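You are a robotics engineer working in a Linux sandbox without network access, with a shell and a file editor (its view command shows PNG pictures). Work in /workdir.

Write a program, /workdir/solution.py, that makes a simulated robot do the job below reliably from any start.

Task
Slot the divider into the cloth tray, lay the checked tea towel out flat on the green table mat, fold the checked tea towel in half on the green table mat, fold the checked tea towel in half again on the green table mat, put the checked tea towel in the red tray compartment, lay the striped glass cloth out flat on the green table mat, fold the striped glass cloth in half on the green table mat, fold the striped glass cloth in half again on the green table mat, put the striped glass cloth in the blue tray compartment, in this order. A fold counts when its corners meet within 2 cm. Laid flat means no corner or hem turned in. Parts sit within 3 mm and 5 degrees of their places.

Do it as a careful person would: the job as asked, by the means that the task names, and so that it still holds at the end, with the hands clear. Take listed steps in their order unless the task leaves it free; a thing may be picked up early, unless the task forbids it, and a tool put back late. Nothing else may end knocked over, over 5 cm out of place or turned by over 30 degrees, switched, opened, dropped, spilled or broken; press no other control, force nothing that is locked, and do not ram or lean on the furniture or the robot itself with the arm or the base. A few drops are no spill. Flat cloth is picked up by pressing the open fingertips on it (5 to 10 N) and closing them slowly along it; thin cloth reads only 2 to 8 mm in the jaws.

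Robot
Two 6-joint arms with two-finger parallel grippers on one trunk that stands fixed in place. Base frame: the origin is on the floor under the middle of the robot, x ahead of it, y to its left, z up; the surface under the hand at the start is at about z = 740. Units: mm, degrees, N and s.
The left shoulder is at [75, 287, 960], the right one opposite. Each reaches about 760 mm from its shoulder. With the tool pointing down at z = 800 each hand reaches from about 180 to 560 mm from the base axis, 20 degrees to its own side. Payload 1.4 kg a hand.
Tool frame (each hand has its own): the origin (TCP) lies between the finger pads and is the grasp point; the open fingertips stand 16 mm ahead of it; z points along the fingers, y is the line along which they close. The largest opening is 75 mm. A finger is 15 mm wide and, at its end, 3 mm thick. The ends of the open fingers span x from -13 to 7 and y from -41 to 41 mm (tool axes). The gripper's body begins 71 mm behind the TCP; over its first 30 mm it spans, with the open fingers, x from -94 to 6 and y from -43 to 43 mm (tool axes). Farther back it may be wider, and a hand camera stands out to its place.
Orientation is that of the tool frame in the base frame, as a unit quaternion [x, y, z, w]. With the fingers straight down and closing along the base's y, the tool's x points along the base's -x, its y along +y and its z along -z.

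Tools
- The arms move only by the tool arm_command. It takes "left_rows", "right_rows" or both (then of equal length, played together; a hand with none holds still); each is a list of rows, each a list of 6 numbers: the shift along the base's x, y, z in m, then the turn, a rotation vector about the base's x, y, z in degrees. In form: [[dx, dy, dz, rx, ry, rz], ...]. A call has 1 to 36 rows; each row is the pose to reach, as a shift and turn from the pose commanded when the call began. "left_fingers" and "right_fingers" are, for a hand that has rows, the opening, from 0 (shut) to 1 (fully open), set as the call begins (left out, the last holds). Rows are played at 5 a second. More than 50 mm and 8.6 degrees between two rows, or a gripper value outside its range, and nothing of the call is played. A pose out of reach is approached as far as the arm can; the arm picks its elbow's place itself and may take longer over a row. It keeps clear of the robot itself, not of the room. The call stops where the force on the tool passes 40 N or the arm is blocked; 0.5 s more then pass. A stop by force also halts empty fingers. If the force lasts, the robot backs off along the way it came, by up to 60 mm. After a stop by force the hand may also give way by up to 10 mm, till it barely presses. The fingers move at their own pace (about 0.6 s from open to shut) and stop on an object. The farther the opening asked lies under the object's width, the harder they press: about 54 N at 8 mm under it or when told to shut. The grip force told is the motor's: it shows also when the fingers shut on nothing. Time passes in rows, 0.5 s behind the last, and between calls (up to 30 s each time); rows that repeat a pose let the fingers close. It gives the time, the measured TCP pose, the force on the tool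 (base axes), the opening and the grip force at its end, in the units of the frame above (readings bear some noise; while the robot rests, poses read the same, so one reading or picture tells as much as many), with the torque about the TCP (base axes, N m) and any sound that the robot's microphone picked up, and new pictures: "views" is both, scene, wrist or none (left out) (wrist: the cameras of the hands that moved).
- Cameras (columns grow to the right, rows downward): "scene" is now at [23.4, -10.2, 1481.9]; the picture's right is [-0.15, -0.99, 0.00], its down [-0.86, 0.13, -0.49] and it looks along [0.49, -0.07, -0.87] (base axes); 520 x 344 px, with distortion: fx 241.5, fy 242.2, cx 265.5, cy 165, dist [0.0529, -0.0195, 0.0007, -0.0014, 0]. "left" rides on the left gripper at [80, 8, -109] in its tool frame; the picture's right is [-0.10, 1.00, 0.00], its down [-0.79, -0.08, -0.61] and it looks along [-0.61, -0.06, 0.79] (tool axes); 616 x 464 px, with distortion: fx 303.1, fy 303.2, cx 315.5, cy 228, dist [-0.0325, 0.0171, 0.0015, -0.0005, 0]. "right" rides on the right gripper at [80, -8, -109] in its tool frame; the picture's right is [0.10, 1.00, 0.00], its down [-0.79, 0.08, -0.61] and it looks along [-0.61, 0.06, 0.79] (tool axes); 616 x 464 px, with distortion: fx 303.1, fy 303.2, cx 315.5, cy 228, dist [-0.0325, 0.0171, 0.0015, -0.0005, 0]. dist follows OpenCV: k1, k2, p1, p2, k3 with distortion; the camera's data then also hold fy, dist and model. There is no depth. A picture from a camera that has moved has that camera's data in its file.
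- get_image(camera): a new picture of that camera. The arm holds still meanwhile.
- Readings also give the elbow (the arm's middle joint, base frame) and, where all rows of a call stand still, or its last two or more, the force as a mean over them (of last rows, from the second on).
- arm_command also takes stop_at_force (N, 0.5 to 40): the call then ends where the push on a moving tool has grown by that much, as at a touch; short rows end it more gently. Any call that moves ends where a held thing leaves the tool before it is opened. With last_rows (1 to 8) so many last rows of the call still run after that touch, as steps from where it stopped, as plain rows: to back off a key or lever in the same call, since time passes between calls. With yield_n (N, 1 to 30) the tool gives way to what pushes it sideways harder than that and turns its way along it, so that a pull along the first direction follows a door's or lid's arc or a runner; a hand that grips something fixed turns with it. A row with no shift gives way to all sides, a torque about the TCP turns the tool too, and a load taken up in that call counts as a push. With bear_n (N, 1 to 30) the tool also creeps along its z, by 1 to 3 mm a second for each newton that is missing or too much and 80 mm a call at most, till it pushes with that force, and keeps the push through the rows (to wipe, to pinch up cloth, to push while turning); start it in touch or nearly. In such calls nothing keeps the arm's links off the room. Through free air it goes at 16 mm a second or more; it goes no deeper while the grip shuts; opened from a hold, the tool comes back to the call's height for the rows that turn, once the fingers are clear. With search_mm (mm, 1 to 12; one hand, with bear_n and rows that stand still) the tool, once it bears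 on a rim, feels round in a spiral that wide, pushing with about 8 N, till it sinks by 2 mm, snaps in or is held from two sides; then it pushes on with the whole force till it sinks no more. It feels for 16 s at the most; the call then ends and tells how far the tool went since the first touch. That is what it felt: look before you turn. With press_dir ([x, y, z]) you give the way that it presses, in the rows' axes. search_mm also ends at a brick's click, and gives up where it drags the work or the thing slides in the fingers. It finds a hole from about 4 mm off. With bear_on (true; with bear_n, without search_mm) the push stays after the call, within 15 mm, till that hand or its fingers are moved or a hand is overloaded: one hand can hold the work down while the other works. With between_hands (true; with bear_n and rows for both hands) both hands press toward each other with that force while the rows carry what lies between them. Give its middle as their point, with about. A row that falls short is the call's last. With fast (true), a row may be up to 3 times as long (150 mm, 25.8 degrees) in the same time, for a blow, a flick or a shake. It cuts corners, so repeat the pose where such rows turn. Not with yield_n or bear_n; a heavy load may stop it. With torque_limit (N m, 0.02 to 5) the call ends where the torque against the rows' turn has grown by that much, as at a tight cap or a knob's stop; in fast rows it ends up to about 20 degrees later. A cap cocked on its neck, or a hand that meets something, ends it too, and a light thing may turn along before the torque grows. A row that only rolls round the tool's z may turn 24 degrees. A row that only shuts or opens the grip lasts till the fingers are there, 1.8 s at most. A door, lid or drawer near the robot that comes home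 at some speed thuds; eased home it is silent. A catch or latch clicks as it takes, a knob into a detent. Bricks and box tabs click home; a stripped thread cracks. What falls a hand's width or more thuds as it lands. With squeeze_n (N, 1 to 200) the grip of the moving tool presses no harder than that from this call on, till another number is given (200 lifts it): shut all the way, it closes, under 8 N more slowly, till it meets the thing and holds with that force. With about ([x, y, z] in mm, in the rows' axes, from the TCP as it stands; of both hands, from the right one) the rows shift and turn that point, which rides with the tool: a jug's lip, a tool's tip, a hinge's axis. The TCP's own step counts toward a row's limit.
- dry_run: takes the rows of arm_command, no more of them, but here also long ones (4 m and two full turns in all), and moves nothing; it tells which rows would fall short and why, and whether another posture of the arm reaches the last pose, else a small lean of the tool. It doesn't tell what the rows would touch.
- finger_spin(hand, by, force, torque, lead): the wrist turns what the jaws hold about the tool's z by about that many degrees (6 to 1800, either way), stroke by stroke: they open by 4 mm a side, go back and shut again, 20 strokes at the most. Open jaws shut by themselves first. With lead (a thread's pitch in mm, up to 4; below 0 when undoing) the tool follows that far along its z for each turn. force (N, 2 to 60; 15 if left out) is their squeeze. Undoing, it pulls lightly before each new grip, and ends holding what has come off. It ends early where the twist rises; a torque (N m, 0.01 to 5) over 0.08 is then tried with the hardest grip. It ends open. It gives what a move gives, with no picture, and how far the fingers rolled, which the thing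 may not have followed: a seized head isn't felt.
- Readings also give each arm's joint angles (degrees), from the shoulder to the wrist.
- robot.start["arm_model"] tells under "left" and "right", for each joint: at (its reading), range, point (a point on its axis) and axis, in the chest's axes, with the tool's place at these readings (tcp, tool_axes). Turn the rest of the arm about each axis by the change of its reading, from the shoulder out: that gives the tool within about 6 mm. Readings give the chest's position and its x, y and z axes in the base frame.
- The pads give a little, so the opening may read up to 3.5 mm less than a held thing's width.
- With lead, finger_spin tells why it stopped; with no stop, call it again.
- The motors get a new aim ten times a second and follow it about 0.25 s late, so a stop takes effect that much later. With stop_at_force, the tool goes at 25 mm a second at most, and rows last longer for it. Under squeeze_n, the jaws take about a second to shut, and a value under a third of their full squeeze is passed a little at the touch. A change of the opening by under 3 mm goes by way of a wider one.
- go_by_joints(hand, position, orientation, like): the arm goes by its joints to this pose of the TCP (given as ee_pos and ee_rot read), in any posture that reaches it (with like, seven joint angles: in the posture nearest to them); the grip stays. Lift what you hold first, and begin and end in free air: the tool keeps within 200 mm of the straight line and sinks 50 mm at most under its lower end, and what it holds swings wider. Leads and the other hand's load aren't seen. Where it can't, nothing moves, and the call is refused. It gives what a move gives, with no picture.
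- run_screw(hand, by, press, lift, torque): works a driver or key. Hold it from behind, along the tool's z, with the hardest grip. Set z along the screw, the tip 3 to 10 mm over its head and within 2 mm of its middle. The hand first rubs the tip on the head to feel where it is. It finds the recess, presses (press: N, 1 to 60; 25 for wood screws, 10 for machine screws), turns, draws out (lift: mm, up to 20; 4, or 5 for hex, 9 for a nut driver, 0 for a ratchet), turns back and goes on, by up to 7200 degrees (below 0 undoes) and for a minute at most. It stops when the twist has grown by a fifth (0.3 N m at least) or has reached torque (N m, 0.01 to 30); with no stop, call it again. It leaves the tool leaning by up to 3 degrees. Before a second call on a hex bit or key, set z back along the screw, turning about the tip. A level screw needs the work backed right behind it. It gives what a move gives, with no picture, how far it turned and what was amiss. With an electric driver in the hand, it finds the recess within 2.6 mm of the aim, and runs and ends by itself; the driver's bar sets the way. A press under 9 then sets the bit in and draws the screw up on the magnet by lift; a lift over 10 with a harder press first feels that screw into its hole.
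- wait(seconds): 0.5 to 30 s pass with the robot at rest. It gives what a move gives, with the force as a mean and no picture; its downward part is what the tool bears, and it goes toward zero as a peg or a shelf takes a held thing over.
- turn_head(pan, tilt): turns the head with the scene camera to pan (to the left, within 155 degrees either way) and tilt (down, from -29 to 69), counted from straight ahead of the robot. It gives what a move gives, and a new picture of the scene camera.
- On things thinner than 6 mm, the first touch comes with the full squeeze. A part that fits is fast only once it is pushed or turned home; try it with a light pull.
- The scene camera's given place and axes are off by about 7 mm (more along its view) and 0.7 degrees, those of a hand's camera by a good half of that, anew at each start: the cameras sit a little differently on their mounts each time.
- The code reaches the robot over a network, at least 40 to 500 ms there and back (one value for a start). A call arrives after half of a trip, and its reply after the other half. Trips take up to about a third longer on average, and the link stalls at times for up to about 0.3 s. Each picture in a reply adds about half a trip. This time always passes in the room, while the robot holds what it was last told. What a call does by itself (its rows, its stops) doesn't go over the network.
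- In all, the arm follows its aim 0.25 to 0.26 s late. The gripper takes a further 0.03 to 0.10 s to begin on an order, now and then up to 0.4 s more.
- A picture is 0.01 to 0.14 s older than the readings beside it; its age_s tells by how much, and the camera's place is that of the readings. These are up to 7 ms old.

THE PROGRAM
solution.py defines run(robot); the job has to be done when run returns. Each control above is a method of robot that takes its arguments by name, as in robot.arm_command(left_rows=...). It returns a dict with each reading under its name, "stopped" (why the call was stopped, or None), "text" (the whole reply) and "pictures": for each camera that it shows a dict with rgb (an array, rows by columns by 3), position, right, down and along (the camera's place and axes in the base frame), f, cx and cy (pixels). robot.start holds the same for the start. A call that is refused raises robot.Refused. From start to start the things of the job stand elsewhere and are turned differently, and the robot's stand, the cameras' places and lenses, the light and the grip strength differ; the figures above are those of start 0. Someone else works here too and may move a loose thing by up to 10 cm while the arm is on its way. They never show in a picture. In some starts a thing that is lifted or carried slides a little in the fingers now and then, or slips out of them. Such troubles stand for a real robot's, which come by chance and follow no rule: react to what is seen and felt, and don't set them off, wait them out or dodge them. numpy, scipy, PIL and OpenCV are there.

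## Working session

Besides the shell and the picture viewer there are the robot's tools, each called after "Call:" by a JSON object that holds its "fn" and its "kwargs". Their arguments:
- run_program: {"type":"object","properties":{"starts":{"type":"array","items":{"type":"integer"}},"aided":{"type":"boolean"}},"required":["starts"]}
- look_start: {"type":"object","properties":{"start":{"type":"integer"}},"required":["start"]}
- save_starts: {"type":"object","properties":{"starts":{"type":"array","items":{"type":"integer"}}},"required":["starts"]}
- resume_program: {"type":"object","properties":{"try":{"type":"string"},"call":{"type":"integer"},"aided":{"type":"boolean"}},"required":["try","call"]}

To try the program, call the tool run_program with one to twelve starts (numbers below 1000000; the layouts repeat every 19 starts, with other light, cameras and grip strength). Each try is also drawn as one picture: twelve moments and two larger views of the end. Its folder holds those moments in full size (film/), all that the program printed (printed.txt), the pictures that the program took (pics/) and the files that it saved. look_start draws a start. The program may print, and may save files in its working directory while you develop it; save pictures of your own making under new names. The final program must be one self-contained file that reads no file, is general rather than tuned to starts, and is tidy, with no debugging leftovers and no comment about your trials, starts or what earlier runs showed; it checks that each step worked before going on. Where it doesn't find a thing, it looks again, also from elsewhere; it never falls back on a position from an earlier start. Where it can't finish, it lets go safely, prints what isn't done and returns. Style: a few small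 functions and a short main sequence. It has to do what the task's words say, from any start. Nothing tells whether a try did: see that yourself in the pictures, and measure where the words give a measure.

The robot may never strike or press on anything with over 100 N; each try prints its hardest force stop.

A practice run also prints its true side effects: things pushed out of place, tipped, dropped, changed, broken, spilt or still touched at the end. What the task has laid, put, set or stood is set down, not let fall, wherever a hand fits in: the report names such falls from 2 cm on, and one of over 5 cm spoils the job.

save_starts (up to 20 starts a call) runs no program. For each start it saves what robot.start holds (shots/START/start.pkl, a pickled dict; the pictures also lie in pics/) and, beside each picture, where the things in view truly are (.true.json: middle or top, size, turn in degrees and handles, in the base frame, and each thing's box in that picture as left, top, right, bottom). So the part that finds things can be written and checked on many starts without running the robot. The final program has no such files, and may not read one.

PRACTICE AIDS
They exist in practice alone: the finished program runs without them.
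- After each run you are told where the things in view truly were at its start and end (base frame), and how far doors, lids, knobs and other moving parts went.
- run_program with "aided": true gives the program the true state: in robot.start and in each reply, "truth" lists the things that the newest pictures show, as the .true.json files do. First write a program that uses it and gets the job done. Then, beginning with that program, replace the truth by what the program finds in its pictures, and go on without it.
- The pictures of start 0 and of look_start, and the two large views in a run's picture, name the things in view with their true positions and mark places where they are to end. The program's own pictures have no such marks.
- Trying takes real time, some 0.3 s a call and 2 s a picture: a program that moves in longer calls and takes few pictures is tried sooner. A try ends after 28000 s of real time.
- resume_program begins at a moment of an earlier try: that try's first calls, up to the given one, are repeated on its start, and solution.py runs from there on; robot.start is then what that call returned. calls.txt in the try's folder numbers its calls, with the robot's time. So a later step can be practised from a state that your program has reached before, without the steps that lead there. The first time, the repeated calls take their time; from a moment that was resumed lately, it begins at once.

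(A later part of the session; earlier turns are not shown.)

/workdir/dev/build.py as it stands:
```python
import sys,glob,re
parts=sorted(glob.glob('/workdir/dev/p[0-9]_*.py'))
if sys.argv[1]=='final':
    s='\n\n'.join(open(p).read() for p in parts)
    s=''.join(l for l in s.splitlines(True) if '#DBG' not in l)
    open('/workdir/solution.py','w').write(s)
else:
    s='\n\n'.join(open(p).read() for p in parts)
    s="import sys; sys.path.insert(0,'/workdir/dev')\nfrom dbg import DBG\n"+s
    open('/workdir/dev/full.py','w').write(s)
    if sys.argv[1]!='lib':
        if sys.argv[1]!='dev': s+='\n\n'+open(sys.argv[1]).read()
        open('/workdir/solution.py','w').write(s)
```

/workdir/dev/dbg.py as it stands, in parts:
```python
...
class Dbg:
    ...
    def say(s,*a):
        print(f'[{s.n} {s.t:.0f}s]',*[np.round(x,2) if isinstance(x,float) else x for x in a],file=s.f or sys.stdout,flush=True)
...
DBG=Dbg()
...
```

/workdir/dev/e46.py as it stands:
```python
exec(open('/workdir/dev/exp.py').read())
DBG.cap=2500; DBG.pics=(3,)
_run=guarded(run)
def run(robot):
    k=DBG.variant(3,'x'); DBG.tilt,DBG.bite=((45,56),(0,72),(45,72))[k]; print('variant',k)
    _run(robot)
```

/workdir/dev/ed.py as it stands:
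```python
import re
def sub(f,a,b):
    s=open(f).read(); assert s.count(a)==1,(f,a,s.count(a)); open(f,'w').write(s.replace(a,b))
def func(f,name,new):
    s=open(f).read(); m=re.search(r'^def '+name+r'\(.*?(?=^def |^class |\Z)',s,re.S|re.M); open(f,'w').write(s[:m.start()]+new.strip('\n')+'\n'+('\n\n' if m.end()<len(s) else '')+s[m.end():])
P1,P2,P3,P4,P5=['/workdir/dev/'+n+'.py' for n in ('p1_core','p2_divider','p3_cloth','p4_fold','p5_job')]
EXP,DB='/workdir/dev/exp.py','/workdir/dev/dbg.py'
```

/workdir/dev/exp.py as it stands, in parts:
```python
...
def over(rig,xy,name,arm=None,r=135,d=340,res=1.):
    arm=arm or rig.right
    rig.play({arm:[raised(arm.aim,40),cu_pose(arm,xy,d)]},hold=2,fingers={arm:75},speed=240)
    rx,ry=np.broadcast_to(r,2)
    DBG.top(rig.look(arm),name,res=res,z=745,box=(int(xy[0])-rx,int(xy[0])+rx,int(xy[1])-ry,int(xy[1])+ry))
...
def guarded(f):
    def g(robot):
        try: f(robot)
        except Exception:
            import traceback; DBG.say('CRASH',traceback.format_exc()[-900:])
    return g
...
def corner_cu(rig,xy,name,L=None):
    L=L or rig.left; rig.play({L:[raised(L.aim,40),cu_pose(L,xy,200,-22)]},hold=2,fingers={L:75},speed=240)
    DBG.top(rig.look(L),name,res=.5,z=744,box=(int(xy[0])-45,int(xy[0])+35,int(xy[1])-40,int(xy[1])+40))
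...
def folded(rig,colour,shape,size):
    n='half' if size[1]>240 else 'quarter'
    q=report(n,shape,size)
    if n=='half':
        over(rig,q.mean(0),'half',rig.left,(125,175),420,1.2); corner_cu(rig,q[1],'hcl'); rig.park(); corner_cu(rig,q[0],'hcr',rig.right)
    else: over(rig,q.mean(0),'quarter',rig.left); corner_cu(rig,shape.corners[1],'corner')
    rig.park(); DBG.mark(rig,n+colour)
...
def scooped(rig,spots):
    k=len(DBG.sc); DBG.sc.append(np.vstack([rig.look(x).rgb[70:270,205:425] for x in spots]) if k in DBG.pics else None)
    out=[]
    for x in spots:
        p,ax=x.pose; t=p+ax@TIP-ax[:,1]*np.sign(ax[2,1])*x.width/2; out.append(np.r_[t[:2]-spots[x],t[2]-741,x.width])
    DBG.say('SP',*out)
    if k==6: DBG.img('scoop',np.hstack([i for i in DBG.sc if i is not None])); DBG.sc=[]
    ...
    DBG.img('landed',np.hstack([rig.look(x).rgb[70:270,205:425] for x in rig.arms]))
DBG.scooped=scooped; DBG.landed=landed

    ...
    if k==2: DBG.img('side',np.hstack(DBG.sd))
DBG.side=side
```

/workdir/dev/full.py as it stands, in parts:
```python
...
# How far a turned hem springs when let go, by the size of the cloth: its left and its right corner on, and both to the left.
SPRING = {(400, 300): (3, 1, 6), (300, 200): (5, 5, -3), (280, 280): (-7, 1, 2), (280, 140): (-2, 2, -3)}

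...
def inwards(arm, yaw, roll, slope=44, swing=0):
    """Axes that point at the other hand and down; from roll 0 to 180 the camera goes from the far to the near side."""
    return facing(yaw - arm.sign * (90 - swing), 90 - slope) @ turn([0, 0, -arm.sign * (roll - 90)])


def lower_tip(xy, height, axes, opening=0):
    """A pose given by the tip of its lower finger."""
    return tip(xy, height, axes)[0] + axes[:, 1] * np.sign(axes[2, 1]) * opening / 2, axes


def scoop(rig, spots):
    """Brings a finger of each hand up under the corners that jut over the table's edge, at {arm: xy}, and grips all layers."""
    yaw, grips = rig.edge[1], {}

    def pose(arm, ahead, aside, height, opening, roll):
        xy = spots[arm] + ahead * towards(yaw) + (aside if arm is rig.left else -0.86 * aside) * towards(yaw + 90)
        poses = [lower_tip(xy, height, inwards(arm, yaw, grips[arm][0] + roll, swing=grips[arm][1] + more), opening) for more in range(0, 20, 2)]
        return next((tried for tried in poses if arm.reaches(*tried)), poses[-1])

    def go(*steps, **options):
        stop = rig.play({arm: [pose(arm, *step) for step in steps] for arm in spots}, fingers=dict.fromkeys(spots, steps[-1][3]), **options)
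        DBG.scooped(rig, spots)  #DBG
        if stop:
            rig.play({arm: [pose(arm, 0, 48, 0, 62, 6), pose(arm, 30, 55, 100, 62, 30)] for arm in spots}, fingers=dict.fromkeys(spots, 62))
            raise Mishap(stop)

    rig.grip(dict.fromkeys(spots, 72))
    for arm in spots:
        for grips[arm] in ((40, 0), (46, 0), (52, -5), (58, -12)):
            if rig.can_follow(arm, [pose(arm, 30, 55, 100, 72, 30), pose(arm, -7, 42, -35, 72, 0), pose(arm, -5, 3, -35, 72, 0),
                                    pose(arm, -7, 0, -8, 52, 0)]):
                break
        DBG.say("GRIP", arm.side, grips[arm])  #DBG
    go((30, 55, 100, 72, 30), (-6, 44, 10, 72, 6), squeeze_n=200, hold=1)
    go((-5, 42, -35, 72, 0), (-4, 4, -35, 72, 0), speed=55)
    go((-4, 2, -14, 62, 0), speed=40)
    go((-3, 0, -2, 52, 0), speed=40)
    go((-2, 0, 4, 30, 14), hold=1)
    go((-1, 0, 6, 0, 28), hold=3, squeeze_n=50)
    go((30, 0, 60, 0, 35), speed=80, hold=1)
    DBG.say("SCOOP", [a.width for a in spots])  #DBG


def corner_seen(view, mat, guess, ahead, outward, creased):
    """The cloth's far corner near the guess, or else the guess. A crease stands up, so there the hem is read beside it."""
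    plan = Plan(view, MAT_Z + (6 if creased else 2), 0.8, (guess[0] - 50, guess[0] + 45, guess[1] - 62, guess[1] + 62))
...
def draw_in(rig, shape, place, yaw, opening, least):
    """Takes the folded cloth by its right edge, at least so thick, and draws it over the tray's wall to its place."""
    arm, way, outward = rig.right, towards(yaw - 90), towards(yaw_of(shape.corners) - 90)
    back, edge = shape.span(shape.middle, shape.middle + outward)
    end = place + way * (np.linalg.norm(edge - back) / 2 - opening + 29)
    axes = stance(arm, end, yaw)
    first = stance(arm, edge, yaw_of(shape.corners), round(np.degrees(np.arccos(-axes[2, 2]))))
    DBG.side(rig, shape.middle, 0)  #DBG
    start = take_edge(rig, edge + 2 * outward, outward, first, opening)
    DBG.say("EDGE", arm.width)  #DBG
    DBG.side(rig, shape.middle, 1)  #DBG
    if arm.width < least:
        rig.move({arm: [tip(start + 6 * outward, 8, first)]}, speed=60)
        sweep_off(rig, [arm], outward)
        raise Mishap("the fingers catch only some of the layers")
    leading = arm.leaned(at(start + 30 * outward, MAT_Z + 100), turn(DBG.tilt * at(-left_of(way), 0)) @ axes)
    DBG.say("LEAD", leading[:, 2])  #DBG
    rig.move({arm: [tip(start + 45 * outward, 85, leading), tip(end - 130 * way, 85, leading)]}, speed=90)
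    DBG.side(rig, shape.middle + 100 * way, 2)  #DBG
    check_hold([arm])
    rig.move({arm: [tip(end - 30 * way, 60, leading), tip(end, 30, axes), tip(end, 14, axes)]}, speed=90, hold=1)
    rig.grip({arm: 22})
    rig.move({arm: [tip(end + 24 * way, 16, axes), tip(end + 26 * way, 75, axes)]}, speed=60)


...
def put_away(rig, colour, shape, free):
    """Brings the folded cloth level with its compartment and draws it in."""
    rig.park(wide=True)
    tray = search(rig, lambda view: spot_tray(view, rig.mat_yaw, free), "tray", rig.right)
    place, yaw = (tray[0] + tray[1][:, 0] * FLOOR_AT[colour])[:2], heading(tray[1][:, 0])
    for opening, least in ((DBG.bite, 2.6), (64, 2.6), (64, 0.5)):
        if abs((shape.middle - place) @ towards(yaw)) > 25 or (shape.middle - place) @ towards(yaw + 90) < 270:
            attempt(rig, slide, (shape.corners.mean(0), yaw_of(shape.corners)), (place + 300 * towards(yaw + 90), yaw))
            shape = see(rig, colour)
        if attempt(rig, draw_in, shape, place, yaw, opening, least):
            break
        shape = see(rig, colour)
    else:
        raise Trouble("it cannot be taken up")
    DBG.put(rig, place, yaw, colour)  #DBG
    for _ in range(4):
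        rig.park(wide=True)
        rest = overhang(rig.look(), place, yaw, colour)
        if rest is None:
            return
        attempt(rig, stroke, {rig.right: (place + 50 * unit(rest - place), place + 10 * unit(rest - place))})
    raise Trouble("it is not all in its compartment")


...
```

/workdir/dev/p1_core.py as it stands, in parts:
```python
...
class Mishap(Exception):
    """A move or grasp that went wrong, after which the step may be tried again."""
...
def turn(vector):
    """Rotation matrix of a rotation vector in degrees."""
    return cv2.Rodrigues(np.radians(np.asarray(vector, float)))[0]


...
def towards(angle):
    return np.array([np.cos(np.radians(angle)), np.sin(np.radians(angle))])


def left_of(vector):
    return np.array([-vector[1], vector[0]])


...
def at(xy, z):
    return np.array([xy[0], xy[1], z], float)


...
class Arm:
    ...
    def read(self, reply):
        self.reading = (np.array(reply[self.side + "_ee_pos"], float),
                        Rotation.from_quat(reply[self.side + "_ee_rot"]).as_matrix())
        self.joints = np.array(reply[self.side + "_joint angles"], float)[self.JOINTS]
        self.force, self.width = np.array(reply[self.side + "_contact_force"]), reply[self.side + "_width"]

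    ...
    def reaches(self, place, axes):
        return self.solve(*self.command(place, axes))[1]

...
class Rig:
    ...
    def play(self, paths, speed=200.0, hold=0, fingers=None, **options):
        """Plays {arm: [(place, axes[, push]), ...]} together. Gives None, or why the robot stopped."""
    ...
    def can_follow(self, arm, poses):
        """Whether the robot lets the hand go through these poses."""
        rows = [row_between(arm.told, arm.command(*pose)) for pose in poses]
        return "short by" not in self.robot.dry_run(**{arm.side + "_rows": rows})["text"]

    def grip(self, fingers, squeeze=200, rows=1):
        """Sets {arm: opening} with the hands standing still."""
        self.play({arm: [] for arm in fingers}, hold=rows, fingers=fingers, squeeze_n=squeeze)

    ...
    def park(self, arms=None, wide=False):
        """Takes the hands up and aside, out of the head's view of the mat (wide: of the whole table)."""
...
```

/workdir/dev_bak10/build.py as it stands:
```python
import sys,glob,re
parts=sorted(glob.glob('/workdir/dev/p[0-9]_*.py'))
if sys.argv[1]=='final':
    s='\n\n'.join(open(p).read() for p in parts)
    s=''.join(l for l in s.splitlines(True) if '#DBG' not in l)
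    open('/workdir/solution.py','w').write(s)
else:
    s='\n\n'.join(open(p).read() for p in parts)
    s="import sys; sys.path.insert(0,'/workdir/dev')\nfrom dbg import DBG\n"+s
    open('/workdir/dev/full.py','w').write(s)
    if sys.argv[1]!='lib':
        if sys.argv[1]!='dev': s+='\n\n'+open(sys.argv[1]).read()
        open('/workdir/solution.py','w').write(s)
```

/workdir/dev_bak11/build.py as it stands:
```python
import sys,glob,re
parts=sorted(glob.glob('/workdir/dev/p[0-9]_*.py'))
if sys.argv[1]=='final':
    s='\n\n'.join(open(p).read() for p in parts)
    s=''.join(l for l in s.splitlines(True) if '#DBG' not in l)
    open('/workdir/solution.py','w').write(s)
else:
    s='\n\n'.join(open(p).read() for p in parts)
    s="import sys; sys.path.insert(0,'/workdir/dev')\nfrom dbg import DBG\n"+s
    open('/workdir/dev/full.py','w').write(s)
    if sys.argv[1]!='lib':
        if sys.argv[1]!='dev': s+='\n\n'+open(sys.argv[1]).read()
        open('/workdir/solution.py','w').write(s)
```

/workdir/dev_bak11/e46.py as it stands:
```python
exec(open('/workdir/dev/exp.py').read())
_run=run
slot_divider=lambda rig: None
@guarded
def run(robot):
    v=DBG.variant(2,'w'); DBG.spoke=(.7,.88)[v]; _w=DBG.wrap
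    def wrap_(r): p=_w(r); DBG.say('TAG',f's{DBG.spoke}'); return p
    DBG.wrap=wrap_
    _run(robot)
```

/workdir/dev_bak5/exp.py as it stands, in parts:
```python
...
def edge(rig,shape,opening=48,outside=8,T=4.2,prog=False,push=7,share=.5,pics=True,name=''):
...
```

```bash
cd /workdir && for r in 086 090; do for d in runs/${r}_*; do echo -n "${d##*t}:$(grep -h '\] EDGE' $d/log.txt | awk '{printf "%s,", $4}') "; done; echo; done; rm -rf dev_bak12; cp -r dev dev_bak12 && python3 - <<'E'
exec(open('dev/ed.py').read())
func(P4,'scoop','''
def scoop(rig, spots):
    """Brings a finger of each hand up under the corners that jut over the table's edge, at {arm: xy}, and grips all layers."""
    yaw, grips = rig.edge[1], {}

    def pose(arm, ahead, aside, height, opening, roll):
        first_roll, swing, lowest = grips[arm]
        xy = spots[arm] + ahead * towards(yaw) + (aside if arm is rig.left else -0.86 * aside) * towards(yaw + 90)
        poses = [lower_tip(xy, max(height, lowest), inwards(arm, yaw, first_roll + roll, swing=swing + more), opening)
                 for more in range(0, 20, 2)]
        return next((tried for tried in poses if arm.reaches(*tried)), poses[-1])

    def go(*steps, **options):
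        stop = rig.play({arm: [pose(arm, *step) for step in steps] for arm in spots}, fingers=dict.fromkeys(spots, steps[-1][3]), **options)
        DBG.scooped(rig, spots)  #DBG
        if stop:
            rig.play({arm: [pose(arm, 0, 48, 0, 62, 6), pose(arm, 30, 55, 100, 62, 30)] for arm in spots}, fingers=dict.fromkeys(spots, 62))
            raise Mishap(stop)

    rig.grip(dict.fromkeys(spots, 75))
    for arm in spots:       # more roll clears the trunk, but lets the hand dip less before its upper finger meets the cloth
        for grips[arm] in ((40, 0, -23), (46, 0, -20), (52, -5, -18), (58, -12, -16)):
            if rig.can_follow(arm, [pose(arm, 30, 55, 100, 75, 30), pose(arm, -7, 42, -23, 75, 0), pose(arm, -5, 3, -23, 75, 0),
                                    pose(arm, -5, 0, -8, 52, 0)]):
                break
        DBG.say("GRIP", arm.side, grips[arm])  #DBG
    go((30, 55, 100, 75, 30), (-6, 44, 10, 75, 6), squeeze_n=200, hold=1)
    go((-5, 42, -23, 75, 0), (-5, 42, -23, 75, 0), (-4, 4, -23, 75, 0), speed=55)
    go((-4, 2, -12, 66, 0), speed=40)
    go((-3, 0, -2, 52, 0), speed=40)
    go((-2, 0, 4, 30, 14), hold=1)
    go((-1, 0, 6, 0, 28), hold=3, squeeze_n=50)
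    go((30, 0, 60, 0, 35), speed=80, hold=1)
    DBG.say("SCOOP", [a.width for a in spots])  #DBG
''')
sub(P4,"{(400, 300): (3, 1, 6), (300, 200): (5, 5, -3), (280, 280): (-7, 1, 2), (280, 140): (-2, 2, -3)}","{(400, 300): (6, -1, 5), (300, 200): (5, 5, -3), (280, 280): (-4, 4, 1), (280, 140): (1, 3, -3)}")
sub(P4,"turn(DBG.tilt * at(-left_of(way), 0))","turn(45 * at(-left_of(way), 0))")
s=open(P4).read(); s=''.join(l for l in s.splitlines(True) if 'DBG.side' not in l and 'DBG.landed' not in l); open(P4,'w').write(s)
sub(P5,"for opening, least in ((DBG.bite, 2.6), (64, 2.6), (64, 0.5)):","for opening, least in ((60 if shape.area > 25000 else 52, 2.6), (64, 2.6), (64, 0.5)):")
sub(EXP,"over(rig,q.mean(0),'half',rig.left,(125,175),420,1.2); corner_cu(rig,q[1],'hcl'); rig.park(); corner_cu(rig,q[0],'hcr',rig.right)","corner_cu(rig,shape.corners[1],'hcl'); rig.park(); corner_cu(rig,shape.corners[0],'hcr',rig.right)")
open('dev/e46.py','w').write('''exec(open('/workdir/dev/exp.py').read())
DBG.cap=2250; DBG.pics=(3,)
run=guarded(run)
''')
E
sed -n '/def rows/,/def play/p' dev/p1_core.py
```

```text
228:2.4,3.1,2.8, 229:3.2,3.4, 230:2.6, 231:3.1,3.2, 232:2.9,3.0, 234: 236:2.7, 238:2.9,3.5, 240:3.1,2.7, 242:2.7,3.1, 244:3.1,2.9, 246:3.5, 
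278:3.4,3.5,2.8, 279:2.2,2.7, 280:3.1,3.2, 281:4.1,3.8,3.8,4.3, 282:3.5,3.3, 283:4.0,3.8,3.6,3.8, 284:7.4,3.5, 285:2.6,6.8,7.8,3.2, 286:3.5,2.7, 287:3.7,3.5,3.5, 288:3.2,2.7,3.3,3.2, 289: 
    def rows(self, paths, speed):
        """Commanded poses, five a second, along straight legs that all the given hands finish together."""
        rows, ends = {arm: [arm.told] for arm in paths}, {}
        legs = {arm: [(*arm.aim, arm.push)] + [(*pose, 0.0)[:3] for pose in path] for arm, path in paths.items()}
        for k in range(1, max(map(len, legs.values()))):
            spans = {arm: (leg[k - 1], leg[k]) for arm, leg in legs.items() if k < len(leg)}
            pieces = max(steps_between(a, b, 90, 32) for a, b in spans.values())
            for share in np.arange(1, pieces + 1) / pieces:
                goals = {arm: rows[arm][-1] for arm in paths}
                for arm, (a, b) in spans.items():
                    place, axes = between(a, b, share)
                    ends[arm] = place, arm.leaned(place, axes), a[2] + (b[2] - a[2]) * share
                    goals[arm] = arm.command(*ends[arm])
                count = max(steps_between(rows[arm][-1], goals[arm], min(speed / 5, 48), 8) for arm in paths)
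                for arm in paths:
                    rows[arm] += [between(rows[arm][-1], goals[arm], s / count) for s in range(1, count + 1)]
        return rows, ends

    def play(self, paths, speed=200.0, hold=0, fingers=None, **options):
```

```bash
cd /workdir && python3 dev/build.py dev/e46.py && python3 -c "import solution" && wc -l solution.py dev/p*.py
```

```text
  1445 solution.py
   568 dev/p1_core.py
   234 dev/p2_divider.py
   117 dev/p3_cloth.py
   316 dev/p4_fold.py
   195 dev/p5_job.py
    11 dev/pick.py
  2886 total
```

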